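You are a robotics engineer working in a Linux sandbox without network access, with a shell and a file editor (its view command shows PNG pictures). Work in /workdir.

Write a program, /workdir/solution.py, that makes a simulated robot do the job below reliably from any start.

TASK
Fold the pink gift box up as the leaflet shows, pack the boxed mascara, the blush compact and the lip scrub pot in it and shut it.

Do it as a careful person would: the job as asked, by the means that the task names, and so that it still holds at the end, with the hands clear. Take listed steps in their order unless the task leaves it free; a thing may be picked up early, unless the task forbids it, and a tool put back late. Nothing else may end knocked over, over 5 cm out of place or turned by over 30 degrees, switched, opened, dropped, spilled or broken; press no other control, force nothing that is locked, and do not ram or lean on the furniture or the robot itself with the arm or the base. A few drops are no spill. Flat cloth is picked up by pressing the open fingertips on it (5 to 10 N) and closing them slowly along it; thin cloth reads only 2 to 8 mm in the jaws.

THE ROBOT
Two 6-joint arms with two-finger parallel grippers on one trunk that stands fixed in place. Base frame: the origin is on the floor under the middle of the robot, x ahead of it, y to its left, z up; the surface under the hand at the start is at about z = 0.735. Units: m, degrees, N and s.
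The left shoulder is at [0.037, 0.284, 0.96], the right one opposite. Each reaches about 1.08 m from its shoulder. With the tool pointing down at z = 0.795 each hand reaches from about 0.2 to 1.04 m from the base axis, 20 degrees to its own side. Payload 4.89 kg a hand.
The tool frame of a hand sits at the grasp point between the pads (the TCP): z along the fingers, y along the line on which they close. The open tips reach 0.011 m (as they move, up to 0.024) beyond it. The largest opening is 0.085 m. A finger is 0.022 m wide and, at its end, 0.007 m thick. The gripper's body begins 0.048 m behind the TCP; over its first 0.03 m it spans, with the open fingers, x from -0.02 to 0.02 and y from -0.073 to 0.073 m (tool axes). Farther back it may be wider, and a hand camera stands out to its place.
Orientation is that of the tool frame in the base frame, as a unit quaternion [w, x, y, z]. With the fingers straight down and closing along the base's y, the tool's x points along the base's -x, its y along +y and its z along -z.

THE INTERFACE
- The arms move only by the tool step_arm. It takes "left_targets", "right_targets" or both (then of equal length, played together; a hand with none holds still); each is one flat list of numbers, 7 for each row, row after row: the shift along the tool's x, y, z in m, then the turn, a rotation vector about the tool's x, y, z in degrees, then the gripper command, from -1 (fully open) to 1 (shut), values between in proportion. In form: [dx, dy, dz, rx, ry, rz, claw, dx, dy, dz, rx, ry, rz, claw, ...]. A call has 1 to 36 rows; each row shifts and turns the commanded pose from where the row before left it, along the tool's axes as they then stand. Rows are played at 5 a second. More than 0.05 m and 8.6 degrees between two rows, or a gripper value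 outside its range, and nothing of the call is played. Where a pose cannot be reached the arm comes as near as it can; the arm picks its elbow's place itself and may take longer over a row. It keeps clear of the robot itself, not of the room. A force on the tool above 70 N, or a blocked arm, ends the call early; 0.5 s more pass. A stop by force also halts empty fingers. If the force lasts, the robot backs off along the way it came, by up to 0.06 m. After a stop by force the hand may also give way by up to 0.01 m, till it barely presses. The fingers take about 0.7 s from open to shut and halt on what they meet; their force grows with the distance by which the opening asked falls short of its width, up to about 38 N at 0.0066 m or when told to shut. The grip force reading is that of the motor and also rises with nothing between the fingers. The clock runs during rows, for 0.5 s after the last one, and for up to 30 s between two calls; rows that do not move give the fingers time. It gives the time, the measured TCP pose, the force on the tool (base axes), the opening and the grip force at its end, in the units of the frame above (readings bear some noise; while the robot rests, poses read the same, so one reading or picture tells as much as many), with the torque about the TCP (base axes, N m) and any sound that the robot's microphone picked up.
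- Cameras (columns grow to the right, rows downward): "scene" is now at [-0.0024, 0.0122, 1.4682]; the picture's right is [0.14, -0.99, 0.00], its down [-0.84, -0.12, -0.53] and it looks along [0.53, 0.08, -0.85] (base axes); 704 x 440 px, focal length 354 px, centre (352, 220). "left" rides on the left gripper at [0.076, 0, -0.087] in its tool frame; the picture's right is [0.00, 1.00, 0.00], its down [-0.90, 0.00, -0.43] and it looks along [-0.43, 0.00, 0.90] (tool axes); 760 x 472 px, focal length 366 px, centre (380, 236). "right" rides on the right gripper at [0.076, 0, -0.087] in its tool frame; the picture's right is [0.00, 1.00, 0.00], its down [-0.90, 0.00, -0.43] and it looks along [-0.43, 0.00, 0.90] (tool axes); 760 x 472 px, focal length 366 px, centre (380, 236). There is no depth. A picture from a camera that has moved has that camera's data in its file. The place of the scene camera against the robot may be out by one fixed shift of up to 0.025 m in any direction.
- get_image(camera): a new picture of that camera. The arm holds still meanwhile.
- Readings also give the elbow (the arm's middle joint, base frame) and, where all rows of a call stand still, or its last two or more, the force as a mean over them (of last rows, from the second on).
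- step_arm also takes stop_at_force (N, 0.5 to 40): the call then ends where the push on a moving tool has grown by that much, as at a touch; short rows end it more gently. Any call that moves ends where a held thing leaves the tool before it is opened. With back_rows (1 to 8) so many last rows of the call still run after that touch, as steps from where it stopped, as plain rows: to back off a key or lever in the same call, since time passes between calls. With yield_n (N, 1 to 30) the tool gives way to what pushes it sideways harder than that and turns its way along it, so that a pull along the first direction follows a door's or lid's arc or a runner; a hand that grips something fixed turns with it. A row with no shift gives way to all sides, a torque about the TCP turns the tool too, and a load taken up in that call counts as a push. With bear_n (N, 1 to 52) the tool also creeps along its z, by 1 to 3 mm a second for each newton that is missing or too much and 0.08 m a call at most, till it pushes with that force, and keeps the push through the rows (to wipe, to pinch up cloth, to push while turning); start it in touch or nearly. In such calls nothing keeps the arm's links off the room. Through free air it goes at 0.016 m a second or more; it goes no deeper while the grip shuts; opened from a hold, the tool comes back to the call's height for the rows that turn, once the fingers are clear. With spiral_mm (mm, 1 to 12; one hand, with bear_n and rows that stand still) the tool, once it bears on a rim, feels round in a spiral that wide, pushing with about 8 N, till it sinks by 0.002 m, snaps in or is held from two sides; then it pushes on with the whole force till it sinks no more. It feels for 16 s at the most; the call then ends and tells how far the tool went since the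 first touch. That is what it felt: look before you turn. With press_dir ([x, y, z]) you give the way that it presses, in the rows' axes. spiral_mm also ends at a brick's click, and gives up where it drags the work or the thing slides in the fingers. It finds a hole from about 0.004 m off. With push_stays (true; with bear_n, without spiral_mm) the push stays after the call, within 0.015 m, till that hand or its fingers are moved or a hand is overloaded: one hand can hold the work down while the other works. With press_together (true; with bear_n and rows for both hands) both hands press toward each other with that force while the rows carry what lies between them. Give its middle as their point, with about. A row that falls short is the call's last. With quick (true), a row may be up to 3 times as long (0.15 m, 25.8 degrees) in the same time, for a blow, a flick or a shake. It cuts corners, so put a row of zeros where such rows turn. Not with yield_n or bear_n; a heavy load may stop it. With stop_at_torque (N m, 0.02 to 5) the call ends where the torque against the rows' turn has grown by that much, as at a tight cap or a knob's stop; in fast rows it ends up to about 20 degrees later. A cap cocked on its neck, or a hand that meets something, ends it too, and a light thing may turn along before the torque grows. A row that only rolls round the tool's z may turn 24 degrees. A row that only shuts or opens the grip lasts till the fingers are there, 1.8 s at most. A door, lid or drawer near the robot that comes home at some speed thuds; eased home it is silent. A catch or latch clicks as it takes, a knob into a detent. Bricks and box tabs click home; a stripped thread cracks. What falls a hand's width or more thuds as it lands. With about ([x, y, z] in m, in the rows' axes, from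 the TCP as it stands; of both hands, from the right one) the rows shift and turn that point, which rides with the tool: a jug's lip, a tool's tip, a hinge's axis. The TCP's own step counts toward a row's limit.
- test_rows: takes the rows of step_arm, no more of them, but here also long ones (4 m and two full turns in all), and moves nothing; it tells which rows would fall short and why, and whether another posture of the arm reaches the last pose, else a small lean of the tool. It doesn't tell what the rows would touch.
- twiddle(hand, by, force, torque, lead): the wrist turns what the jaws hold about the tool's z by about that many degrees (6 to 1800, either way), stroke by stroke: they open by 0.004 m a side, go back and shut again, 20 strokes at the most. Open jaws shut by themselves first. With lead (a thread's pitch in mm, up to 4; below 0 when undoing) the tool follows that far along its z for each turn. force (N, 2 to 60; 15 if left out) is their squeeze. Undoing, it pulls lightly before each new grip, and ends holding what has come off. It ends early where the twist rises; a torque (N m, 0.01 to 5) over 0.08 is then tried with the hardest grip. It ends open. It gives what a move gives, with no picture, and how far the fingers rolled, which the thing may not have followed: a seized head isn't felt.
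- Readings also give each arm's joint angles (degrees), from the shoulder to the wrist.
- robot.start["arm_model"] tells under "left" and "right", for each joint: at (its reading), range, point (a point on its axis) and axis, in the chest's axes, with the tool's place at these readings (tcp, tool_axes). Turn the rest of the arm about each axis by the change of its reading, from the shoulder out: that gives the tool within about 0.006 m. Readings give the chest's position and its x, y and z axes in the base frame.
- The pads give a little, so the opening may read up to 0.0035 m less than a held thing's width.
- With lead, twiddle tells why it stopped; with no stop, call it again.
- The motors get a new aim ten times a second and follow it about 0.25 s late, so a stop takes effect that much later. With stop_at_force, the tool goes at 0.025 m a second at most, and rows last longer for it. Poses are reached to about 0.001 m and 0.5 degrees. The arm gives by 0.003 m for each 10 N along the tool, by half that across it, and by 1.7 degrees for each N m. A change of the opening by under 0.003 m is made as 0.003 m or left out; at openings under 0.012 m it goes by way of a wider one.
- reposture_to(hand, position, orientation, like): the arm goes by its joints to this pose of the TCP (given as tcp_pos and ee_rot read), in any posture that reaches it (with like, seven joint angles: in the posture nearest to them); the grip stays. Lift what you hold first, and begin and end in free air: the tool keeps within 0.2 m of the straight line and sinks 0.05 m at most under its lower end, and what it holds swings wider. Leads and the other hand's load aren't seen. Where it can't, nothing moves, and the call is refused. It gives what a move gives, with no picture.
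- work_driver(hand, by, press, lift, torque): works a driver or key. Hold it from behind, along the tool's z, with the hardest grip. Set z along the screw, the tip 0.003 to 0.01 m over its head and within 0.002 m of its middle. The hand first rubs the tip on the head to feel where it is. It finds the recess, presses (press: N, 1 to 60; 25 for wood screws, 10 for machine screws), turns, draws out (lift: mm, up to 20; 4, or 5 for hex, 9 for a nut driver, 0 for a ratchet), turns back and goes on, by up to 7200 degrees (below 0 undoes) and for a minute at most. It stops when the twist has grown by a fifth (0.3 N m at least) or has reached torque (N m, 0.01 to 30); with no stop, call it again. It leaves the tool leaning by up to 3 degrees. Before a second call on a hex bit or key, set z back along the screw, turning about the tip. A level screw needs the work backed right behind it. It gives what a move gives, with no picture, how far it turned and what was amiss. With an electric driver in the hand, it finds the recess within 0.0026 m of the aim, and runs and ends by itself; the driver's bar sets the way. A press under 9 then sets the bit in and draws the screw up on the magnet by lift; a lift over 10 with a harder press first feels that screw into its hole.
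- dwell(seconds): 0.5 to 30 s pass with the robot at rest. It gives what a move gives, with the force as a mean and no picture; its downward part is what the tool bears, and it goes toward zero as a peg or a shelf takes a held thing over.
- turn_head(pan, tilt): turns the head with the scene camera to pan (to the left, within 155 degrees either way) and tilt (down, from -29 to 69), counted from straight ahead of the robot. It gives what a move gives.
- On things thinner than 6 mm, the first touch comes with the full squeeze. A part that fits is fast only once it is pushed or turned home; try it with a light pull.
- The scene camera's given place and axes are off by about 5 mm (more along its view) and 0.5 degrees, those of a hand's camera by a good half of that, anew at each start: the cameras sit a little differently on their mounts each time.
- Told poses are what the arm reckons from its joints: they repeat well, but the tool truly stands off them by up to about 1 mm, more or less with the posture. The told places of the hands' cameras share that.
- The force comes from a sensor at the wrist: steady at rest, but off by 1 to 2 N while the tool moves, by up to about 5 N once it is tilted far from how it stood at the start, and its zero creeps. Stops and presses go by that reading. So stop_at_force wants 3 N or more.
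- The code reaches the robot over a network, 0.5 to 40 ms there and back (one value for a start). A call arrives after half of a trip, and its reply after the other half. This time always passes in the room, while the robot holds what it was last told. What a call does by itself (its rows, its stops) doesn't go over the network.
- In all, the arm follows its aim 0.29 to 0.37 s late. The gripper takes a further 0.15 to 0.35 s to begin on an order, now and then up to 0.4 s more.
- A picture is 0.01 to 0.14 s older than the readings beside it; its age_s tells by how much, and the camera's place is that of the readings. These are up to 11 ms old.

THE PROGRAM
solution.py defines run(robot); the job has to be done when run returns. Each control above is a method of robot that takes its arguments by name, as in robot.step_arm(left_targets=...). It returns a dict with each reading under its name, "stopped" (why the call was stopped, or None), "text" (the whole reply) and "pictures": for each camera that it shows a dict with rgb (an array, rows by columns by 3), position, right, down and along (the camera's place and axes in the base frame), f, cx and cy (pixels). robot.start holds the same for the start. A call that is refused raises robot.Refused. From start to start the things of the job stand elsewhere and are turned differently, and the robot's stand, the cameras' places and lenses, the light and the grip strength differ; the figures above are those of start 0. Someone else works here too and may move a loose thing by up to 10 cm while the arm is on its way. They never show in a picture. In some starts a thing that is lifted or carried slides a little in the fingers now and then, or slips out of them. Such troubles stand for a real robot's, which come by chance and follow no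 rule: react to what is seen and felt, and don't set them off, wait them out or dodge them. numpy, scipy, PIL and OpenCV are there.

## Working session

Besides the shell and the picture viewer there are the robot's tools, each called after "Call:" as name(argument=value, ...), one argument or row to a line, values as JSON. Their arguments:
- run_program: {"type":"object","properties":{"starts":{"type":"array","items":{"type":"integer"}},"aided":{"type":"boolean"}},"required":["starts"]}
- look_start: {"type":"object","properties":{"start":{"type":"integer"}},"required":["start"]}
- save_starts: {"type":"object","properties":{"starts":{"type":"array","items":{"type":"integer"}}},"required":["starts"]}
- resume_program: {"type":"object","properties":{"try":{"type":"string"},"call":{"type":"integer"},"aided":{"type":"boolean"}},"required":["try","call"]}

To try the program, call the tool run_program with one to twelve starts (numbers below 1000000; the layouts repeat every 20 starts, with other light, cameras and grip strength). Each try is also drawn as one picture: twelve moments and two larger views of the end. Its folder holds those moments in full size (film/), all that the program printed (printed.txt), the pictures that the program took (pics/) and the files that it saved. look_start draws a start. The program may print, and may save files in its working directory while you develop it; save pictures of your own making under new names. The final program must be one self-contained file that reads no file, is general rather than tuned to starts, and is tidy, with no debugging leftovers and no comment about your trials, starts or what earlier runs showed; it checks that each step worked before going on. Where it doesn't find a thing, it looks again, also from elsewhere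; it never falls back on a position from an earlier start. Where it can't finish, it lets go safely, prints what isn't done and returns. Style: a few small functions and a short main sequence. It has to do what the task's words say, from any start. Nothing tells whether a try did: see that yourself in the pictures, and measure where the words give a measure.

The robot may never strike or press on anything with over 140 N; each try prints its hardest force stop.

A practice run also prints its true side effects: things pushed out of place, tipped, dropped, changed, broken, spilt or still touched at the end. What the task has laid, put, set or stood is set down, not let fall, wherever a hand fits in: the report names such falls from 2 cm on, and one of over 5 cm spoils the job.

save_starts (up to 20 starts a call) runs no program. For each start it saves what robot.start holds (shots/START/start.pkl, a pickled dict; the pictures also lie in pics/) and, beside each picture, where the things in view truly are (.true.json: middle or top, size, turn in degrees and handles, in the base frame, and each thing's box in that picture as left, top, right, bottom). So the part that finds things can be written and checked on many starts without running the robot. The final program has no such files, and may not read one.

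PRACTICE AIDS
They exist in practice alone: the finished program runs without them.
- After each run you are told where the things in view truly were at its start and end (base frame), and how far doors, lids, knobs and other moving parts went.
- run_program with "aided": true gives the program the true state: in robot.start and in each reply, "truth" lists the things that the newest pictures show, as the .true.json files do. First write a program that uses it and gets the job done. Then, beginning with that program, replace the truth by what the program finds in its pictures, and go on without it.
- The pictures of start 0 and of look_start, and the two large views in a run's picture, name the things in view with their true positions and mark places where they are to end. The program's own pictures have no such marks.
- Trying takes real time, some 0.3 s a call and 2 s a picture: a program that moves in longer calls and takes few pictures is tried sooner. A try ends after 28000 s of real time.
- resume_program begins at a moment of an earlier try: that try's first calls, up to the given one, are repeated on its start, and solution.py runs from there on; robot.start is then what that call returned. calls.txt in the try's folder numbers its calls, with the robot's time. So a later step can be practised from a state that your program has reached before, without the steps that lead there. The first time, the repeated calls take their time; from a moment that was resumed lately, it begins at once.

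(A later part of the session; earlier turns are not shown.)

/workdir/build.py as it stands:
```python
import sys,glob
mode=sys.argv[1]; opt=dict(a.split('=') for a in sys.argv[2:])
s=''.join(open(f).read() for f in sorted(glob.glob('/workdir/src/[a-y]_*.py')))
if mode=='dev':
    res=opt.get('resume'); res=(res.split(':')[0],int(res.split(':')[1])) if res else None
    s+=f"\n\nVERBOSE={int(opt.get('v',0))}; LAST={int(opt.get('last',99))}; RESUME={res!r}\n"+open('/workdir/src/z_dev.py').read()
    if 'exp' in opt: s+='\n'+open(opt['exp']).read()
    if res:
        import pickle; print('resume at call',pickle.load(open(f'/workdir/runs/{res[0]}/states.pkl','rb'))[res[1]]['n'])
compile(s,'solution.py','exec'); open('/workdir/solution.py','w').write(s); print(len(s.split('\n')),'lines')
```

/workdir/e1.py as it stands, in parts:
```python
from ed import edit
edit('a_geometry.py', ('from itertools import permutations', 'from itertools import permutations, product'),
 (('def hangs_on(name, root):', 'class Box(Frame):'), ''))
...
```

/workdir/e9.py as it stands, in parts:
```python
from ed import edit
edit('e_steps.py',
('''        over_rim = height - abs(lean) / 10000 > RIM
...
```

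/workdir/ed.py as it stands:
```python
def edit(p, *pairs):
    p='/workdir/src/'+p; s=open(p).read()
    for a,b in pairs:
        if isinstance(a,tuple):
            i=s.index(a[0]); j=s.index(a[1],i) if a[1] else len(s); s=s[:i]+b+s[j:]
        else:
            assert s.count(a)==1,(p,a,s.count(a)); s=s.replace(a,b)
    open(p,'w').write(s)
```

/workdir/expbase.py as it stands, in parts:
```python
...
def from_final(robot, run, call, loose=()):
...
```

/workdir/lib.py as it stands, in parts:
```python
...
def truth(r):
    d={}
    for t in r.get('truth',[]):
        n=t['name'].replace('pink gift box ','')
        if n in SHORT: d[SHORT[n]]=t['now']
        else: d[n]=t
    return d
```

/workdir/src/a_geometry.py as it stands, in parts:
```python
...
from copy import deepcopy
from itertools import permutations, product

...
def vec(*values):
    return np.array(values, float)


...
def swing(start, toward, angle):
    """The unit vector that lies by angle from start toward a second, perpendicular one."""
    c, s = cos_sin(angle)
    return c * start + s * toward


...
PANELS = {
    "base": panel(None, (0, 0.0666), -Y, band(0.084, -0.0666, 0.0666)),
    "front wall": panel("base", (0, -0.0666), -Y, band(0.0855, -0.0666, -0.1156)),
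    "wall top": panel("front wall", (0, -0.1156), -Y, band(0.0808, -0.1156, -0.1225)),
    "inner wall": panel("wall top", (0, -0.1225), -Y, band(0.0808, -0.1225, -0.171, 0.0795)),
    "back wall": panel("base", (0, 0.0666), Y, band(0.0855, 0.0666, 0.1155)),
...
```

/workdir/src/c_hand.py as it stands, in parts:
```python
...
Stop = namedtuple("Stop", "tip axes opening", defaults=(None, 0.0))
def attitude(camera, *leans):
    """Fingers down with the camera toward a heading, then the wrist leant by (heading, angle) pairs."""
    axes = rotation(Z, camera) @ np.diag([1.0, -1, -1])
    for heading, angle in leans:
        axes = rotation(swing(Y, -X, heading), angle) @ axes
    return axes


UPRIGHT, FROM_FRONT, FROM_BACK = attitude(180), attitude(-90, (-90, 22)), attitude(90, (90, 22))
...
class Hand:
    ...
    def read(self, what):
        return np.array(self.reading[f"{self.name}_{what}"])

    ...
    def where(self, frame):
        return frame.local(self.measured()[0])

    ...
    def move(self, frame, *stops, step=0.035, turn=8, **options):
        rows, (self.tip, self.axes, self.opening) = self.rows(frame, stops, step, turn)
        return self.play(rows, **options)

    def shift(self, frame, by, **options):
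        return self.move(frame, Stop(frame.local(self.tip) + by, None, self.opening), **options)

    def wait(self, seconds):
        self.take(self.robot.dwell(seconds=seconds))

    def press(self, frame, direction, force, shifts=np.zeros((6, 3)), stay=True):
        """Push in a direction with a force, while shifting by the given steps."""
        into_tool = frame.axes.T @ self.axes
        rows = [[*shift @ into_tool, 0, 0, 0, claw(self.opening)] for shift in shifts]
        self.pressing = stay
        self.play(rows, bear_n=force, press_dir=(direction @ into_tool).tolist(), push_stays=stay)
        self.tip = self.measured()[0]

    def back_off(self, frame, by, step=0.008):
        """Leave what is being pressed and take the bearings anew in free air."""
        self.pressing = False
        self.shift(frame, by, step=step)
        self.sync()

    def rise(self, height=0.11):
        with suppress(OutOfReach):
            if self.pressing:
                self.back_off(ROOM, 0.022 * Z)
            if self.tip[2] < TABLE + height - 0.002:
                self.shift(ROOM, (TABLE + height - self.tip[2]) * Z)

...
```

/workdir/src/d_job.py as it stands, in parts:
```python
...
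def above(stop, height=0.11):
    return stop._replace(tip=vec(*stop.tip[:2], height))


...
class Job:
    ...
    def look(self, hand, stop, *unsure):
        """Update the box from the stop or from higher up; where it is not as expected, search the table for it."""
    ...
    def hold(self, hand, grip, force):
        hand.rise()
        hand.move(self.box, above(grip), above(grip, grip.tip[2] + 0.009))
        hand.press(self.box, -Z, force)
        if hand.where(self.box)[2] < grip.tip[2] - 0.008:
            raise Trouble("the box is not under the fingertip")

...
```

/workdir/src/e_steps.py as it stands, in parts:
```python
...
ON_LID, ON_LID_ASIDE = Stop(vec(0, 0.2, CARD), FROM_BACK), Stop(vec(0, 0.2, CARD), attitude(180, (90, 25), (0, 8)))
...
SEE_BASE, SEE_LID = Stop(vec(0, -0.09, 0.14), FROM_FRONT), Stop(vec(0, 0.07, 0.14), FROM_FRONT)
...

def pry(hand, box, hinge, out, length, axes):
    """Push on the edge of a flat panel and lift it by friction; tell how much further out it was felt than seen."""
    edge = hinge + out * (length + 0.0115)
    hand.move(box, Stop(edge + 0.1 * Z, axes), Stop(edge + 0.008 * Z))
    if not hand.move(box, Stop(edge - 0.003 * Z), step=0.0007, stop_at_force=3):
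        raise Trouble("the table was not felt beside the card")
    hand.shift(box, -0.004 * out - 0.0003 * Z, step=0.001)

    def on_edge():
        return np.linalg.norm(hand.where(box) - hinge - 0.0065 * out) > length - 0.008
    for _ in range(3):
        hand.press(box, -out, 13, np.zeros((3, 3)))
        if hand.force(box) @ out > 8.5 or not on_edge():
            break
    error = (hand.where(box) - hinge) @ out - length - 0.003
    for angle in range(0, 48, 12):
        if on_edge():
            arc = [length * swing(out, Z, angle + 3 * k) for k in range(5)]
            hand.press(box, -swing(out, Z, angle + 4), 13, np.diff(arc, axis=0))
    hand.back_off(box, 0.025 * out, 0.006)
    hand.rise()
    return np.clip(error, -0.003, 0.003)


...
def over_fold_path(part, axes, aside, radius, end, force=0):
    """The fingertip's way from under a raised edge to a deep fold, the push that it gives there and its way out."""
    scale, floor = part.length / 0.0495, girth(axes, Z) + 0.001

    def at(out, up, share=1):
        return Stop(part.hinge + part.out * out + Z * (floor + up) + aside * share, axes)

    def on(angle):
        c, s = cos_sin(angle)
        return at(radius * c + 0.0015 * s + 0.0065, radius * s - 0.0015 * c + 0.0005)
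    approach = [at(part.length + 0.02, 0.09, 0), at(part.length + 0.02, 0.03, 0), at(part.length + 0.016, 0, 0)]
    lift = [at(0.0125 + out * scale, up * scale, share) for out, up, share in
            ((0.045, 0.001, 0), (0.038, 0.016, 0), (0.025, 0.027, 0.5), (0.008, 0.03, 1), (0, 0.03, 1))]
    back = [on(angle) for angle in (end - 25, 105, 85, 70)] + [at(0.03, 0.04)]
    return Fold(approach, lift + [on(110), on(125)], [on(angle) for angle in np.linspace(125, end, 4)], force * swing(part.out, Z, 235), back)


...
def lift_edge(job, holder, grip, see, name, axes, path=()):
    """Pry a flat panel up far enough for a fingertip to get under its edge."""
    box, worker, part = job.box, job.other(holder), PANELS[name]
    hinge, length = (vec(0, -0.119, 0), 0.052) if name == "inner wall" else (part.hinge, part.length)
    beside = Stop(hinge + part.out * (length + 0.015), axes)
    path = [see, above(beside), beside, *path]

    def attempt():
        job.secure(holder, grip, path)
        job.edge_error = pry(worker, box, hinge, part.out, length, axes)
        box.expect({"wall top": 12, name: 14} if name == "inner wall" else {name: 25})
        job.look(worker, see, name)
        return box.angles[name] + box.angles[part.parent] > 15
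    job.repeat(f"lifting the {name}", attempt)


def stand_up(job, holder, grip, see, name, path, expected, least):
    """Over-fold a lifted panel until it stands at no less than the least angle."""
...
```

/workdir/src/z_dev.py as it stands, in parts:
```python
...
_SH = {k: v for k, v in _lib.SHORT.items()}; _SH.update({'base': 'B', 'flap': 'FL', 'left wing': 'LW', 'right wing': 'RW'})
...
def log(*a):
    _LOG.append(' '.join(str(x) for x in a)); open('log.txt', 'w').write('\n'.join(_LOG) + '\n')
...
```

```bash
cd /workdir; cut -c1-130 runs/070_start122/log.txt | tail -n +4 | head -60
```

```text
 #471 772s look r  (0.501,0.181,-1.4) a=0.94/235 err(-1.4,-3.4,-0.1) BW=4/5 B=5 FL=75/79 LW=98/97 LID=1/-0
      #472 r move [131.9 190.7   8.7] F[-1.5  1.3  0.6] w0.0 g35.4 
      #473 r move [132.7 190.3   3.9] F[-1.7  0.6  1.8] w0.0 g35.4 
      #474 r move [128.1 190.1   4.1] F[-0.8  0.8  2. ] w0.0 g34.7 
      #475 r press [126.  190.1   5.5] F[11.7  3.6  0.5] w0.0 g35.6 RW=2
      #476 r press [126.  190.2   5.6] F[11.9  3.4  0.3] w0.0 g35.1 
      #477 r press [125.6 190.    6.9] F[13.1  4.   0.6] w0.0 g35.6 RW=4
         2 4.0 -0.0 5.2 [-0.09 -0.52 -0.08]
      #478 r press [125.6 190.    8.1] F[12.8  4.   0.5] w0.0 g35.3 RW=6
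         4 5.9 -0.0 5.2 [-0.07 -0.62 -0.11]
      #479 r press [125.3 190.1   9.5] F[12.4  3.9  0.5] w0.0 g35.3 RW=8
         6 7.7 -0.0 5.2 [-0.04 -0.64 -0.13]
      #480 r press [125.3 189.9  10.5] F[12.8  3.9  0.7] w0.0 g35.4 RW=9
         8 9.3 -0.0 5.2 [-0.02 -0.61 -0.12]
      #481 r press [124.7 189.9  12.5] F[13.1  4.4  0.8] w0.0 g35.8 RW=12
         10 11.9 -0.0 5.2 [-0.08 -0.58 -0.12]
      #482 r press [123.6 190.1  13.6] F[11.1  3.6  0.5] w0.0 g35.1 RW=14
         12 14.0 -0.0 5.2 [-0.09 -0.52 -0.09]
      #483 r press [116.4 190.8  13.8] F[-1.9  1.1  0.5] w0.0 g35.4 RW=0
         14 0.1 -0.0 5.2 [-0.11 -0.24 -0.09]
```

```bash
cd /workdir; cat > exp.py <<'E'
exec(open('/workdir/expbase.py').read())
VERBOSE=0
def trial(job, name, axes, force, lead=4, lag=1.0, aside=0):
    hand, box, part = job.right, job.box, PANELS[name]; out, length, hinge = part.out, part.length, part.hinge + aside * Y
    job.look(hand, SEE_LID); key=_SH[name]; rec=[]
    def note(): rec.append(f"{(hand.where(box)*1000)[[0,2]].round(1)}{hand.force(box)[[0,2]].round(0)}{_lib.truth({'truth': job.robot.truth})[key]}")
    edge = hinge + out * (length + 0.0115)
    hand.move(box, Stop(edge + 0.1 * Z, axes), Stop(edge + 0.008 * Z))
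    hand.move(box, Stop(edge - 0.003 * Z), step=0.0007, stop_at_force=3)
    hand.shift(box, -0.004 * out - 0.0003 * Z, step=0.001); note()
    for _ in range(2):
        hand.press(box, -out, force, np.zeros((3, 3)))
    note()
    for angle in range(0, 24, 6):
        arc = [length * swing(out, Z, angle + 3 * k) for k in range(3)]
        hand.press(box, -swing(out, Z, angle + lead - 2), force, np.diff(arc, axis=0)); note()
        if hand.force(box) @ out < 4: break
    log(name, force, ' '.join(rec)); hand.back_off(box, 0.025 * out, 0.006); hand.rise()
    return _lib.truth({'truth': job.robot.truth})[key]
def run(robot):
    job = from_final(robot, '068_start122', 468, ('flap', 'left wing', 'back wall', 'lid'))
    for axes, force, aside in ((FROM_FRONT, 13, 0.015), (attitude(-90, (-90, 22), (0, 8)), 13, 0), (FROM_FRONT, 20, 0), (attitude(-90, (-90, 22), (0, -6)), 13, 0), (attitude(-90, (-90, 8)), 13, 0)):
        if trial(job, 'right wing', axes, force, aside=aside) > 5:
            log('ok; flatten'); job.hold(job.right, Stop(vec(0.108, 0.19, 0.012), FROM_FRONT), 15) if False else None
            job.right.move(job.box, Stop(vec(0.108, 0.19, 0.05), FROM_FRONT), Stop(vec(0.108, 0.19, 0.02))); job.right.press(job.box, -Z, 10); job.right.wait(3); job.right.rise()
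E
python build.py dev v=1 exp=exp.py
```

```text
1422 lines
```

Call:
resume_program(
  try="068_start122",
  call=468,
  aided=true,
)

```text
start 122: the program crashed; ended at 866 s after 66 calls; force stops 0; side effects: gift lid is still touched; picture: runs/071_start122/film.png
truly, at the start (base frame, m): pink gift box middle [0.513, 0.132, 0.736], turned -1.0 degrees; boxed mascara middle [0.381, -0.121, 0.749], turned 78.0 degrees; pink gift box inside top [0.513, 0.133, 0.738], turned -1.0 degrees; blush compact middle [0.451, -0.154, 0.748], turned 61.0 degrees; lip scrub pot middle [0.529, -0.151, 0.749], turned 82.0 degrees; pink gift box right back ear middle [0.623, 0.22, 0.736], turned to 0.0 degrees (shut 90.0, open 0.0); pink gift box back wall middle [0.515, 0.223, 0.736], turned to -0.0 degrees (shut 90.0, open 0.0); pink gift box right lid wing middle [0.614, 0.31, 0.736], turned to 0.0 degrees (shut 90.0, open 0.0); pink gift box lid middle [0.517, 0.309, 0.736], turned to -0.0 degrees (shut 90.0, open 0.0); pink gift box right side middle [0.622, 0.13, 0.736], turned to -0.0 degrees (shut 90.0, open 0.0); gift box leaflet middle [0.825, 0.152, 0.868], turned -75.0 degrees; pink gift box lid flap middle [0.518, 0.39, 0.736], turned to 0.0 degrees (shut 90.0, open 0.0); pink gift box left back ear middle [0.406, 0.225, 0.736], turned to 0.0 degrees (shut 90.0, open 0.0); pink gift box left lid wing middle [0.419, 0.314, 0.736], turned to 0.0 degrees (shut 90.0, open 0.0); pink gift box right front ear middle [0.62, 0.037, 0.736], turned to -0.0 degrees (shut 90.0, open 0.0); pink gift box left side middle [0.404, 0.134, 0.736], turned to -0.0 degrees (shut 90.0, open 0.0)
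truly, at the end (base frame, m): pink gift box middle [0.502, 0.184, 0.743], turned -2.0 degrees; pink gift box inside top [0.502, 0.186, 0.744], turned -2.0 degrees; pink gift box lid flap middle [0.509, 0.426, 0.756], turned to 79.0 degrees (shut 90.0, open 0.0); pink gift box lid middle [0.507, 0.361, 0.736], turned to -0.0 degrees (shut 90.0, open 0.0); pink gift box left lid wing middle [0.43, 0.366, 0.755], turned to 97.4 degrees (shut 90.0, open 0.0); pink gift box right lid wing middle [0.605, 0.361, 0.739], turned to 6.9 degrees (shut 90.0, open 0.0); pink gift box back wall middle [0.504, 0.275, 0.736], turned to 5.2 degrees (shut 90.0, open 0.0); pink gift box right back ear middle [0.56, 0.248, 0.76], turned to 89.7 degrees (shut 90.0, open 0.0); pink gift box left back ear middle [0.447, 0.25, 0.761], turned to 91.4 degrees (shut 90.0, open 0.0); pink gift box right side middle [0.585, 0.184, 0.767], turned to 91.5 degrees (shut 90.0, open 0.0); pink gift box left side middle [0.418, 0.189, 0.767], turned to 90.0 degrees (shut 90.0, open 0.0); pink gift box wall top middle [0.5, 0.125, 0.797], turned to 90.4 degrees (shut 90.0, open 0.0); pink gift box inner wall middle [0.5, 0.127, 0.773], turned to 88.8 degrees (shut 90.0, open 0.0); pink gift box front wall middle [0.5, 0.12, 0.773], turned to 89.4 degrees (shut 90.0, open 0.0); gift box leaflet middle [0.825, 0.152, 0.868], turned -75.0 degrees
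truly, parts that move: pink gift box right back ear turns from 90 (shut) to 0 (open) degrees: 0 at the start, 0 to 89.7 on the way, 89.7 at the end; pink gift box back wall turns from 90 (shut) to 0 (open) degrees: -0 at the start, -0 to 5.2 on the way, 5.2 at the end; pink gift box right lid wing turns from 90 (shut) to 0 (open) degrees: 0 at the start, 0 to 34.5 on the way, 6.9 at the end; pink gift box lid turns from 90 (shut) to 0 (open) degrees: -0 at the start, -0 to -0 on the way, -0 at the end; pink gift box right side turns from 90 (shut) to 0 (open) degrees: -0 at the start, -0 to 91.5 on the way, 91.5 at the end; pink gift box lid flap turns from 90 (shut) to 0 (open) degrees: 0 at the start, 0 to 79 on the way, 79 at the end; pink gift box left back ear turns from 90 (shut) to 0 (open) degrees: 0 at the start, 0 to 91.4 on the way, 91.4 at the end; pink gift box left lid wing turns from 90 (shut) to 0 (open) degrees: 0 at the start, 0 to 97.4 on the way, 97.4 at the end
Traceback (most recent call last):
  File "solution.py", line 1419, in run
    if trial(job, 'right wing', axes, force, aside=aside) > 5:
       ~~~~~^^^^^^^^^^^^^^^^^^^^^^^^^^^^^^^^^^^^^^^^^^^^^
  File "solution.py", line 1404, in trial
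    hand.move(box, Stop(edge + 0.1 * Z, axes), Stop(edge + 0.008 * Z))
    ~~~~~~~~~^^^^^^^^^^^^^^^^^^^^^^^^^^^^^^^^^^^^^^^^^^^^^^^^^^^^^^^^^
  File "solution.py", line 1365, in g
    try: return f(h, *a, **k)
                ~^^^^^^^^^^^^
  File "solution.py", line 526, in move
    return self.play(rows, **options)
           ~~~~~~~~~^^^^^^^^^^^^^^^^^
  File "solution.py", line 509, in play
    if self.take(self.robot.step_arm(**targets, **options)):
       ~~~~~~~~~^^^^^^^^^^^^^^^^^^^^^^^^^^^^^^^^^^^^^^^^^^^
  File "solution.py", line 519, in take
    raise OutOfReach("a pose is out of reach")
<run_path>.OutOfReach: a pose is out of reach
```

```bash
cd /workdir; cut -c1-260 runs/071_start122/log.txt | tail -n +2 | head -60
```

```text
 #471 772s look r  (0.501,0.181,-1.4) a=0.94/235 err(-1.4,-3.4,-0.1) BW=4/5 B=5 FL=75/79 LW=98/97 LID=1/-0
right wing 13 [128.1   4.1][-1.  2.]0.1 [125.9   5. ][14.  1.]1.4 [125.7   8.7][13.  0.]7.0 [124.   13.6][11.  0.]14.0 [117.7  15.9][-2.  0.]0.1
 #484 791s look r  (0.501,0.180,-1.4) a=0.95/232 err(-1.5,-3.6,-0.1) BW=3/5 B=5 FL=75/79 LW=98/97 LID=1/-0
right wing 13 [128.5   4.7][-0.  2.]0.1 [116.6   6.9][1. 5.]0.0 [108.4   8. ][-1.  1.]0.1
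 #495 806s look r  (0.501,0.181,-1.4) a=0.96/235 err(-1.6,-3.3,-0.2) BW=4/5 B=4 FL=74/79 LW=97/97 LID=1/-0
right wing 20 [128.5   4. ][-1.  2.]0.1 [125.2   5.6][19.  1.]2.1 [124.6  10.6][18.  1.]9.3 [122.8  15. ][18.  1.]16.0 [120.9  20.3][17.  5.]23.9 [117.9  25.5][16.  7.]32.7
ok; flatten
 #514 834s look r  (0.501,0.181,-1.6) a=0.92/236 err(-1.1,-3.3,-0.0) BW=5/5 B=5 FL=78/79 LW=98/97 LID=-1/-0
right wing 13 [132.    5.3][7. 2.]7.7 [132.1   6.2][13.  3.]9.0 [130.6  10.7][10.  3.]15.3 [129.2  14.9][10.  3.]21.5 [126.9  19.5][10.  3.]28.7 [124.6  23. ][11.  5.]34.5
ok; flatten
 #533 864s look r  (0.501,0.181,-1.6) a=0.94/236 err(-1.3,-3.0,-0.0) BW=5/5 B=4 FL=77/79 LW=98/97 LID=-1/-0
   #534 > right hand out of reach, approached as far as the arm can: row 6 (row 6: joint 3 at its end (1 is at the shoulder); short by 0.026 m and 2.0 degrees)
```

```bash
cd /workdir
cat > exp.py <<'E'
exec(open('/workdir/expbase.py').read())
def run(robot):
    job = from_final(robot, '068_start129', 626, ('flap', 'back wall', 'lid'))
    hand, box, name = job.right, job.box, 'left wing'
    try:
        lift_edge(job, job.left, ON_LID, SEE_LID, name, FROM_FRONT)
        path = over_fold_path(PANELS[name], FROM_FRONT, -0.01 * Y, 0.026, 172)
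        hand.move(box, *path.approach, step=0.02)
        prev = path.approach[-1].tip
        for stop in path.lift[:4]:
            for k in (1/3, 2/3, 1): hand.move(box, Stop(prev + k * (stop.tip - prev)), step=0.005)
            prev = stop.tip
    except Exception: log(traceback.format_exc()[-600:])
E
python build.py dev v=1 exp=exp.py
```

```text
1410 lines
```

Call:
resume_program(
  try="068_start129",
  call=626,
  aided=true,
)

```text
start 129: the program ran to its end; ended at 1085 s after 31 calls; force stops 0; side effects: gift lid is still touched; picture: runs/072_start129/film.png
truly, at the start (base frame, m): pink gift box middle [0.463, 0.259, 0.736], turned 151.0 degrees; boxed mascara middle [0.401, -0.282, 0.749], turned 169.0 degrees; pink gift box inside top [0.462, 0.258, 0.738], turned 151.0 degrees; blush compact middle [0.433, -0.212, 0.748], turned 152.0 degrees; lip scrub pot middle [0.428, -0.134, 0.749], turned 173.0 degrees; pink gift box left front ear middle [0.603, 0.286, 0.736], turned to -0.0 degrees (shut 90.0, open 0.0); gift box leaflet middle [0.726, 0.099, 0.868], turned -91.0 degrees; pink gift box left side middle [0.557, 0.206, 0.736], turned to -0.0 degrees (shut 90.0, open 0.0); pink gift box front wall middle [0.507, 0.339, 0.736], turned to -0.0 degrees (shut 90.0, open 0.0); pink gift box wall top middle [0.521, 0.363, 0.736], turned to -0.0 degrees (shut 90.0, open 0.0); pink gift box inner wall middle [0.535, 0.387, 0.736], turned to -0.0 degrees (shut 90.0, open 0.0); pink gift box left back ear middle [0.512, 0.127, 0.736], turned to 0.0 degrees (shut 90.0, open 0.0); spares tray middle [0.422, -0.207, 0.743], turned 164.0 degrees; pink gift box back wall middle [0.418, 0.18, 0.736], turned to -0.0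 degrees (shut 90.0, open 0.0); pink gift box right front ear middle [0.414, 0.393, 0.736], turned to -0.0 degrees (shut 90.0, open 0.0); pink gift box right side middle [0.368, 0.313, 0.736], turned to -0.0 degrees (shut 90.0, open 0.0)
truly, at the end (base frame, m): pink gift box middle [0.483, 0.242, 0.743], turned -1.0 degrees; boxed mascara middle [0.401, -0.282, 0.749], turned 169.0 degrees; pink gift box inside top [0.483, 0.244, 0.744], turned -1.0 degrees; pink gift box lid flap middle [0.487, 0.484, 0.756], turned to 79.5 degrees (shut 90.0, open 0.0); pink gift box lid middle [0.486, 0.419, 0.736], turned to -0.0 degrees (shut 90.0, open 0.0); pink gift box left lid wing middle [0.389, 0.423, 0.743], turned to 21.8 degrees (shut 90.0, open 0.0); pink gift box right lid wing middle [0.583, 0.42, 0.737], turned to 0.1 degrees (shut 90.0, open 0.0); pink gift box left back ear middle [0.427, 0.307, 0.761], turned to 92.6 degrees (shut 90.0, open 0.0); pink gift box back wall middle [0.484, 0.333, 0.736], turned to 5.2 degrees (shut 90.0, open 0.0); pink gift box left side middle [0.399, 0.246, 0.767], turned to 90.0 degrees (shut 90.0, open 0.0); pink gift box right side middle [0.567, 0.243, 0.767], turned to 90.0 degrees (shut 90.0, open 0.0); pink gift box left front ear middle [0.427, 0.182, 0.773], turned to 89.6 degrees (shut 90.0, open 0.0); pink gift box inner wall middle [0.482, 0.185, 0.772], turned to 85.4 degrees (shut 90.0, open 0.0); pink gift box wall top middle [0.482, 0.183, 0.797], turned to 93.7 degrees (shut 90.0, open 0.0); pink gift box front wall middle [0.482, 0.178, 0.773], turned to 89.4 degrees (shut 90.0, open 0.0); gift box leaflet middle [0.726, 0.099, 0.868], turned -91.0 degrees
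truly, parts that move: pink gift box left front ear turns from 90 (shut) to 0 (open) degrees: -0 at the start, -76.9 to 155.1 on the way, 89.6 at the end; pink gift box left side turns from 90 (shut) to 0 (open) degrees: -0 at the start, -0 to 160.3 on the way, 90 at the end; pink gift box front wall turns from 90 (shut) to 0 (open) degrees: -0 at the start, -0 to 90.6 on the way, 89.4 at the end; pink gift box wall top turns from 90 (shut) to 0 (open) degrees: -0 at the start, -0 to 97.2 on the way, 93.7 at the end; pink gift box inner wall turns from 90 (shut) to 0 (open) degrees: -0 at the start, -0 to 108.6 on the way, 85.4 at the end; pink gift box left back ear turns from 90 (shut) to 0 (open) degrees: 0 at the start, -76.8 to 156.8 on the way, 92.6 at the end; pink gift box back wall turns from 90 (shut) to 0 (open) degrees: -0 at the start, -0 to 8.2 on the way, 5.2 at the end; pink gift box right front ear turns from 90 (shut) to 0 (open) degrees: -0 at the start, -77.8 to 150.6 on the way, 89.6 at the end
```

```bash
cd /workdir; cut -c1-130 runs/072_start129/log.txt | tail -n +2 | head -70
```

```text
      #627 r move [  0.3  70.3 139.8] F[-2.3  1.5  0. ] w0.0 g34.0 RS=90 LS=90 RBE=88 LBE=93 WT=94 IW=85 BW=5 FL=80
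      #628 r wait [  0.2  70.3 139.8] F[-2.   1.5  0.2] w0.0 g34.6 
 #629 1048s look r  (0.481,0.241,-0.8) a=0.96/253 err(-2.0,-0.5,-0.1) BW=3/5 B=4 FL=78/80 LID=1/-0
      #631 r move [-131.7  190.2    7.2] F[-2.1  1.9  0.3] w0.0 g34.3 LFE=90
      #632 r move [-132.2  189.3    3.7] F[-2.4  1.1  2.8] w0.0 g34.5 
      #633 r move [-128.3  189.7    3.8] F[-3.3  1.1  2.2] w0.0 g34.8 
      #634 r press [-124.1  189.9    3.8] F[-6.4  3.1  1.8] w0.0 g34.5 
      #635 r press [-123.6  190.     3.7] F[-12.1  -0.5   2.6] w0.0 g34.8 
      #636 r press [-122.7  190.    10.2] F[-11.8   1.2  -1.4] w0.0 g34.9 LW=9
      #637 r press [-119.2  189.7   18.4] F[-12.7   0.4  -0.3] w0.0 g34.2 LW=22
      #638 r press [-114.2  189.9   27.4] F[-12.    0.2   2.6] w0.0 g34.9 LW=36
      #639 r press [-107.1  190.    35. ] F[-11.1   2.    4.4] w0.0 g34.4 LW=51
      #640 r move [-127.7  189.7   33.4] F[-1.5  1.8  0.1] w0.0 g34.7 LW=22
      #641 r move [-128.   189.4  109. ] F[-1.9  1.1 -0.2] w0.0 g34.8 
      #642 r move [ -0.7  69.8 140.1] F[-2.2  2.4 -0.5] w0.0 g34.5 
      #643 r wait [ -0.   70.4 139.6] F[-2.1  2.3 -0.5] w0.0 g34.2 
 #644 1069s look r left wing (0.481,0.241,-0.8) a=0.94/250 err(-1.8,-0.7,0.1) BW=3/5 B=4 FL=77/80 LW=23/22 LID=1/-0
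      #645 r move [-136.7  190.2    5. ] F[-2.3  1.5  0.6] w0.0 g34.3 
      #646 r move [-135.   189.6    5.7] F[-2.4  1.8  0.7] w0.0 g34.8 
      #647 r move [-131.8  189.3    6. ] F[-2.4  1.3  0.2] w0.0 g34.4 
      #648 r move [-130.1  189.6    6.1] F[-2.2  1.6  0.4] w0.0 g34.8 
      #649 r move [-127.8  189.4   10. ] F[-2.3  0.8 -0.6] w0.0 g33.9 
      #650 r move [-125.7  189.8   14.3] F[-2.1  1.   0.6] w0.0 g33.9 
      #651 r move [-123.4  189.9   18.6] F[-1.7  1.6 -0.2] w0.0 g34.9 
      #652 r move [-120.2  188.1   22. ] F[-2.2  1.9  0. ] w0.0 g34.9 
      #653 r move [-116.9  186.2   24.9] F[-2.3  2.1 -0.3] w0.0 g34.2 
      #654 r move [-113.3  185.1   27.8] F[-2.1  2.3 -0.4] w0.0 g34.1 
      #655 r move [-107.7  183.    28.4] F[-2.6  1.9 -0.2] w0.0 g34.2 
      #656 r move [-103.2  181.4   29.9] F[-2.4  1.6  0.1] w0.0 g34.7 
      #657 r move [-98.3 179.9  30.4] F[-2.3  1.7  0. ] w0.0 g34.7 
```

```bash
cd /workdir; cat > e10.py <<'E'
from ed import edit
edit('e_steps.py',
('def pry(hand, box, hinge, out, length, axes):','def pry(hand, box, hinge, out, length, axes, force):'),
('''        hand.press(box, -out, 13, np.zeros((3, 3)))
        if hand.force(box) @ out > 8.5 or not on_edge():''','''        hand.press(box, -out, force, np.zeros((3, 3)))
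        if hand.force(box) @ out > 0.65 * force or not on_edge():'''),
('- length - 0.003\n','- length - 0.0046 + 0.00012 * force\n'),
('angle + 4), 13, np.diff','angle + 4), force, np.diff'),
('((0.045, 0.001, 0), (0.038, 0.016, 0), (0.025, 0.027, 0.5),','((0.043, 0.001, 0), (0.036, 0.012, 0), (0.025, 0.025, 0.5),'),
('''    """Pry a flat panel up far enough for a fingertip to get under its edge."""''','''    """Pry a flat panel up far enough for a fingertip to get under its edge; a leaning finger and each new try push harder."""'''),
('''    path = [see, above(beside), beside, *path]
''','''    path, forces = [see, above(beside), beside, *path], count(13 if axes is UPRIGHT else 19, 3)
'''),
('part.out, length, axes)\n','part.out, length, axes, next(forces))\n'))
edit('a_geometry.py',('from itertools import permutations, product','from itertools import count, permutations, product'))
E
python e10.py; grep -n "count" src/*.py | grep -v z_dev | cut -c1-150
cat > exp.py <<'E'
exec(open('/workdir/expbase.py').read())
def run(robot):
    job = from_final(robot, '068_start129', 626, ('flap', 'back wall', 'lid'))
    try:
        for name in ("left wing", "right wing"):
            path = over_fold_path(PANELS[name], FROM_FRONT, -0.01 * Y, 0.026, 172)
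            stand_up(job, job.left, ON_LID, SEE_LID, name, path, {name: 98}, 90)
    except Exception: log(traceback.format_exc()[-600:])
E
python build.py dev v=1 exp=exp.py
```

```text
src/a_geometry.py:10:from itertools import count, permutations, product
src/b_seeing.py:13:    """One picture, with its colours counted from the table's."""
src/b_seeing.py:67:    counts = np.ceil(np.linalg.norm(front[NEXT] - front, axis=1) / 0.003).astype(int)
src/b_seeing.py:68:    edge = np.repeat(np.arange(len(front)), counts)
src/b_seeing.py:69:    share = np.concatenate([(np.arange(n) + 0.5) / n for n in counts])[:, None]
src/c_hand.py:64:            count = int(np.ceil(max(1, np.linalg.norm(shift) / step, np.linalg.norm(spin) / turn, abs(widen) / 0.025)))
src/c_hand.py:65:            for _ in range(count):
src/c_hand.py:67:                tip, axes, opening = tip + shift / count, axes @ rotation(spin / count, 1), opening + widen / count
src/c_hand.py:68:                rows.append([*(tip - axes[:, 2] * tip_depth(opening) - tcp) @ old_axes, *spin / count, claw(opening)])
src/c_hand.py:145:    count = max(map(len, rows.values()))
src/c_hand.py:146:    return {f"{hand.name}_targets": np.ravel(own + [[0] * 6 + own[-1][6:]] * (count - len(own))).tolist()
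src/d_job.py:132:        count = min(int(max(length / 0.005, abs(way[2]) / 1.5)) + 2, 30)
src/d_job.py:133:        frames = [Frame(*box.pose + share * lead) for share in np.clip(np.arange(-2, count + 3) / count, 0, 1)]
src/e_steps.py:77:    path, forces = [see, above(beside), beside, *path], count(13 if axes is UPRIGHT else 19, 3)
src/e_steps.py:214:    return hand.heard.count("click") > 1
1405 lines
```

Call:
resume_program(
  try="068_start129",
  call=626,
  aided=true,
)

```text
start 129: the program ran to its end; ended at 1218 s after 121 calls; force stops 0; side effects: gift lid is still touched; picture: runs/073_start129/film.png
truly, at the start (base frame, m): pink gift box middle [0.463, 0.259, 0.736], turned 151.0 degrees; boxed mascara middle [0.401, -0.282, 0.749], turned 169.0 degrees; pink gift box inside top [0.462, 0.258, 0.738], turned 151.0 degrees; blush compact middle [0.433, -0.212, 0.748], turned 152.0 degrees; lip scrub pot middle [0.428, -0.134, 0.749], turned 173.0 degrees; pink gift box left front ear middle [0.603, 0.286, 0.736], turned to -0.0 degrees (shut 90.0, open 0.0); gift box leaflet middle [0.726, 0.099, 0.868], turned -91.0 degrees; pink gift box left side middle [0.557, 0.206, 0.736], turned to -0.0 degrees (shut 90.0, open 0.0); pink gift box front wall middle [0.507, 0.339, 0.736], turned to -0.0 degrees (shut 90.0, open 0.0); pink gift box wall top middle [0.521, 0.363, 0.736], turned to -0.0 degrees (shut 90.0, open 0.0); pink gift box inner wall middle [0.535, 0.387, 0.736], turned to -0.0 degrees (shut 90.0, open 0.0); pink gift box left back ear middle [0.512, 0.127, 0.736], turned to 0.0 degrees (shut 90.0, open 0.0); spares tray middle [0.422, -0.207, 0.743], turned 164.0 degrees; pink gift box back wall middle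 [0.418, 0.18, 0.736], turned to -0.0 degrees (shut 90.0, open 0.0); pink gift box right front ear middle [0.414, 0.393, 0.736], turned to -0.0 degrees (shut 90.0, open 0.0); pink gift box right side middle [0.368, 0.313, 0.736], turned to -0.0 degrees (shut 90.0, open 0.0)
truly, at the end (base frame, m): pink gift box middle [0.481, 0.202, 0.742], turned -1.0 degrees; pink gift box inside top [0.481, 0.204, 0.744], turned -1.0 degrees; lip scrub pot middle [0.428, -0.134, 0.749], turned 173.0 degrees; pink gift box lid flap middle [0.484, 0.444, 0.756], turned to 79.4 degrees (shut 90.0, open 0.0); pink gift box lid middle [0.483, 0.379, 0.736], turned to -0.0 degrees (shut 90.0, open 0.0); pink gift box left lid wing middle [0.406, 0.383, 0.755], turned to 95.6 degrees (shut 90.0, open 0.0); pink gift box right lid wing middle [0.561, 0.381, 0.755], turned to 97.1 degrees (shut 90.0, open 0.0); pink gift box back wall middle [0.482, 0.293, 0.736], turned to 5.1 degrees (shut 90.0, open 0.0); pink gift box left back ear middle [0.426, 0.266, 0.761], turned to 92.5 degrees (shut 90.0, open 0.0); pink gift box right back ear middle [0.539, 0.267, 0.761], turned to 88.3 degrees (shut 90.0, open 0.0); pink gift box wall top middle [0.481, 0.143, 0.797], turned to 93.7 degrees (shut 90.0, open 0.0); pink gift box left side middle [0.397, 0.205, 0.767], turned to 90.0 degrees (shut 90.0, open 0.0); pink gift box right side middle [0.565, 0.203, 0.767], turned to 90.0 degrees (shut 90.0, open 0.0); pink gift box inner wall middle [0.481, 0.144, 0.772], turned to 85.5 degrees (shut 90.0, open 0.0); pink gift box front wall middle [0.48, 0.137, 0.773], turned to 89.4 degrees (shut 90.0, open 0.0); gift box leaflet middle [0.726, 0.099, 0.868], turned -91.0 degrees
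truly, parts that move: pink gift box left front ear turns from 90 (shut) to 0 (open) degrees: -0 at the start, -0 to -0 on the way, -0 at the end; pink gift box left side turns from 90 (shut) to 0 (open) degrees: -0 at the start, -0 to 90 on the way, 90 at the end; pink gift box front wall turns from 90 (shut) to 0 (open) degrees: -0 at the start, -0 to 89.4 on the way, 89.4 at the end; pink gift box wall top turns from 90 (shut) to 0 (open) degrees: -0 at the start, -0 to 93.8 on the way, 93.7 at the end; pink gift box inner wall turns from 90 (shut) to 0 (open) degrees: -0 at the start, -0 to 85.5 on the way, 85.5 at the end; pink gift box left back ear turns from 90 (shut) to 0 (open) degrees: 0 at the start, 0 to 92.6 on the way, 92.5 at the end; pink gift box back wall turns from 90 (shut) to 0 (open) degrees: -0 at the start, -0 to 5.5 on the way, 5.1 at the end; pink gift box right front ear turns from 90 (shut) to 0 (open) degrees: -0 at the start, -0 to -0 on the way, -0 at the end
```

```bash
cd /workdir; cut -c1-130 runs/073_start129/log.txt | tail -n +4 | grep -v "wait\|139\.\|140\." | head -70
```

```text
 #629 1048s look r  (0.481,0.241,-0.8) a=0.97/254 err(-1.9,-0.7,-0.1) BW=3/5 B=4 FL=78/80 LID=1/-0
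      #631 r move [-131.5  189.2    8.2] F[-1.9  1.7  0.4] w0.0 g34.4 
      #632 r move [-131.6  189.1    3.6] F[-1.5  2.5  2.3] w0.0 g35.3 
      #633 r move [-127.8  189.     3.6] F[-3.3  2.3  2.1] w0.0 g35.1 
      #634 r press [-123.3  189.2    3.9] F[-14.2  -0.    3.6] w0.0 g34.5 
      #635 r press [-121.5  189.4   10.2] F[-16.8   0.3  -0.3] w0.0 g35.2 LW=9
      #636 r press [-117.7  189.5   19.1] F[-17.3   0.2   2.3] w0.0 g34.6 LW=23
      #637 r press [-111.8  189.4   29.2] F[-15.9  -0.9   6.1] w0.0 g34.4 LW=40
      #638 r press [-102.9  189.6   37.4] F[-13.8  -1.9  10.1] w0.0 g34.4 LW=57
      #639 r move [-123.5  189.5   32.1] F[-2.3  2.2  0. ] w0.0 g34.4 LW=25
      #640 r move [-123.7  189.3  108.9] F[-2.1  1.9 -0.7] w0.0 g34.3 
      #641 r move [ -0.9  70.1 138.8] F[-2.1  2.2 -0.1] w0.0 g34.3 
 #643 1068s look r left wing (0.482,0.241,-0.7) a=0.96/251 err(-1.9,-0.7,0.0) BW=3/5 B=4 FL=78/80 LW=26/25 LID=2/-0
 #646 1072s look r  (0.482,0.242,-0.7) a=0.96/253 err(-1.9,-0.3,0.0) BW=3/5 B=4 FL=77/80 LW=26/25 LID=1/-0
      #648 r move [-136.7  189.7    4.8] F[-2.5  1.5 -0.5] w0.0 g34.6 
      #649 r move [-72.4 179.4  28.5] F[-5.6  2.7  0.8] w0.0 g33.7 LW=120
      #650 r move [-58.7 180.   14.2] F[-2.   1.3  4.3] w0.0 g34.9 LW=160
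      #652 r move [-109.1  180.1   45.3] F[-1.3  1.8 -0.1] w0.0 g34.8 LW=96
      #653 r move [-109.2  180.1  109.7] F[-2.7  2.  -0.2] w0.0 g34.7 
 #656 1100s look r left wing (0.482,0.242,-0.7) a=0.95/237 err(-1.6,-0.6,0.0) BW=4/5 B=4 FL=76/80 LW=96/96 LID=1/-0
 #659 1103s look r  (0.482,0.242,-0.7) a=0.95/239 err(-1.6,-0.7,0.1) BW=3/5 B=4 FL=76/80 LW=96/96 LID=1/-0
 #666 slide [ 0.482  0.242 -0.714] -> [ 0.48   0.22  -0.714] tests 9 [[0.0, 0.2], [0.0, -0.0]]
      #667 l move [ -1.4 199.2  16.8] F[ 0.6  0.6 -1.1] w0.0 g34.7 
      #668 l move [ -1.4 199.4 110.1] F[ 0.4  0.2 -1.1] w0.0 g34.3 
      #669 r move [  0.   -4.7 108.8] F[-1.7  1.8  0.1] w0.0 g34.9 
      #670 l move [ -0.4 199.9 110.1] F[-0.4 -0.  -0.7] w0.0 g34.6 
      #671 l move [  0.3 200.3  12.1] F[ 0.5  0.2 -0.1] w0.0 g34.2 
      #672 l press [  0.4 200.2   6.8] F[-0.8 -0.8 10.4] w0.0 g32.9 
      #673 r move [-0.1 -4.2 11.3] F[-2.1  1.4  0.2] w0.0 g34.5 BW=3
      #674 r press [-0.3 -4.4  6.3] F[-5.2  0.5  9.6] w0.0 g32.3 BW=-0
      #676 l move [ -0.8 195.5  27.1] F[ 0.4  0.4 -1.4] w0.0 g34.7 BW=4
      #677 l move [ -0.8 195.6 109.7] F[ 0.2  0.  -1.5] w0.0 g34.7 
      #678 r move [-0.8 -7.5 19.3] F[-2.1  1.9 -0.2] w0.0 g35.4 
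      #679 r move [ -0.9  -7.8 110.5] F[-1.9  2.  -0.1] w0.0 g35.1 
      #680 l move [  0.4 200.2 110.2] F[ 0.5 -0.2 -1. ] w0.0 g34.1 
 #684 1128s look r  (0.482,0.220,-0.4) a=0.95/235 err(-1.5,-1.0,0.4) BW=4/5 FL=77/80 LW=96/96 LID=2/-0
      #686 l move [  0.5 200.2  12.2] F[ 0.6  0.4 -0.5] w0.0 g34.9 
      #687 l press [  0.7 200.2   6.5] F[-5.4 -4.8 34.1] w0.0 g32.9 
 #690 1134s look r  (0.482,0.221,-0.5) a=0.94/239 err(-1.5,-0.5,0.2) BW=3/5 B=4 FL=78/80 LW=96/96 LID=2/-0
 #696 slide [ 0.482  0.221 -0.506] -> [ 0.48   0.2   -0.506] tests 16 [[0.0, 0.2], [0.0, -0.0]]
      #697 l move [ -0.4 199.9  16.9] F[ 0.6  0.4 -0.3] w0.0 g34.5 
      #698 l move [ -0.6 200.1 109.8] F[ 0.9  0.5 -0.9] w0.0 g35.3 
      #699 r move [  0.5  -4.2 109.5] F[-2.5  1.6 -0.1] w0.0 g34.2 
      #700 l move [  0.4 199.8 109.9] F[ 0.4 -0.3 -0.7] w0.0 g34.6 
      #701 l move [  0.5 200.3  11.8] F[0.  0.  0.2] w0.0 g34.5 
      #702 l press [ -0.2 200.3   6.8] F[-1.5 -1.1  9.3] w0.0 g32.6 
      #703 r move [ 0.3 -4.6 11.6] F[-1.6  1.   0.2] w0.0 g32.4 
      #704 r press [ 0.3 -4.8  6.6] F[-2.8  1.1  9. ] w0.0 g32.8 BW=-0
      #706 l move [ -0.3 195.8  26.9] F[ 0.4  0.8 -1. ] w0.0 g35.0 BW=4
      #707 l move [ -0.4 195.8 110.6] F[-0.4  0.5 -1.2] w0.0 g34.4 
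      #708 r move [ 0.1 -8.4 20.4] F[-2.4  1.4 -0.7] w0.0 g34.1 
      #709 r move [  0.1  -8.8 110. ] F[-2.1  1.7 -0.8] w0.0 g34.2 
      #710 l move [  0.3 200.3 109.9] F[ 1.1  1.  -0.4] w0.0 g34.5 
 #714 1160s look r  (0.481,0.200,-0.3) a=0.88/238 err(-1.4,-1.1,0.1) BW=3/5 FL=77/80 LW=96/96 LID=2/-0
      #716 l move [  0.3 199.3  11.8] F[0.5 0.2 0.1] w0.0 g35.0 
      #717 l press [  0.3 199.5   6.6] F[-5.3 -3.7 33.7] w0.0 g32.8 
 #720 1165s look r  (0.481,0.201,-0.4) a=0.96/236 err(-1.6,-0.6,-0.0) BW=3/5 B=4 FL=78/80 LW=96/96 LID=1/-0
      #722 r move [132.5 189.5   7.9] F[-1.9  1.4 -0.3] w0.0 g34.8 
      #723 r move [132.7 189.2   3.6] F[-1.5  2.1  0.8] w0.0 g34.4 
      #724 r move [129.1 189.6   3.6] F[-3.2  0.3  2.8] w0.0 g34.6 
      #725 r press [125.7 189.3   4.3] F[18.   7.   1.2] w0.0 g34.7 
      #726 r press [124.6 189.1  12.8] F[17.8  6.6  0.5] w0.0 g33.9 RW=13
      #727 r press [119.7 188.9  23.1] F[15.   4.8  5. ] w0.0 g34.0 RW=30
      #728 r press [112.7 189.   32.5] F[13.2  0.7  9.3] w0.0 g34.4 RW=46
      #729 r press [104.  189.2  39.3] F[10.3 -0.9 13.8] w0.0 g35.0 RW=62
      #730 r move [122.7 189.4  30.3] F[-2.1  1.5  0. ] w0.0 g34.7 RW=28
      #731 r move [122.1 189.6 109.9] F[-2.   1.4 -0.8] w0.0 g34.4 
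 #734 1186s look r right wing (0.480,0.201,-0.6) a=0.94/241 err(-1.3,-0.7,0.1) BW=3/5 B=4 FL=76/79 LW=95/96 LID=1/-0 RW=28/28
 #737 1189s look r  (0.480,0.201,-0.6) a=0.95/244 err(-1.1,-0.9,0.1) BW=3/5 B=4 FL=76/79 LW=95/96 LID=1/-0 RW=29/28
      #739 r move [136.3 190.3   6.4] F[-1.8  1.5  0. ] w0.0 g34.7 
```

```bash
cd /workdir; cat > e11.py <<'E'
from ed import edit
edit('e_steps.py',('count(13 if axes is UPRIGHT else 19, 3)','iter(range(13 if axes is UPRIGHT else 19, 30, 3))'))
edit('a_geometry.py',('import count, permutations','import permutations'))
E
python e11.py; python build.py dev
```

```text
1396 lines
```

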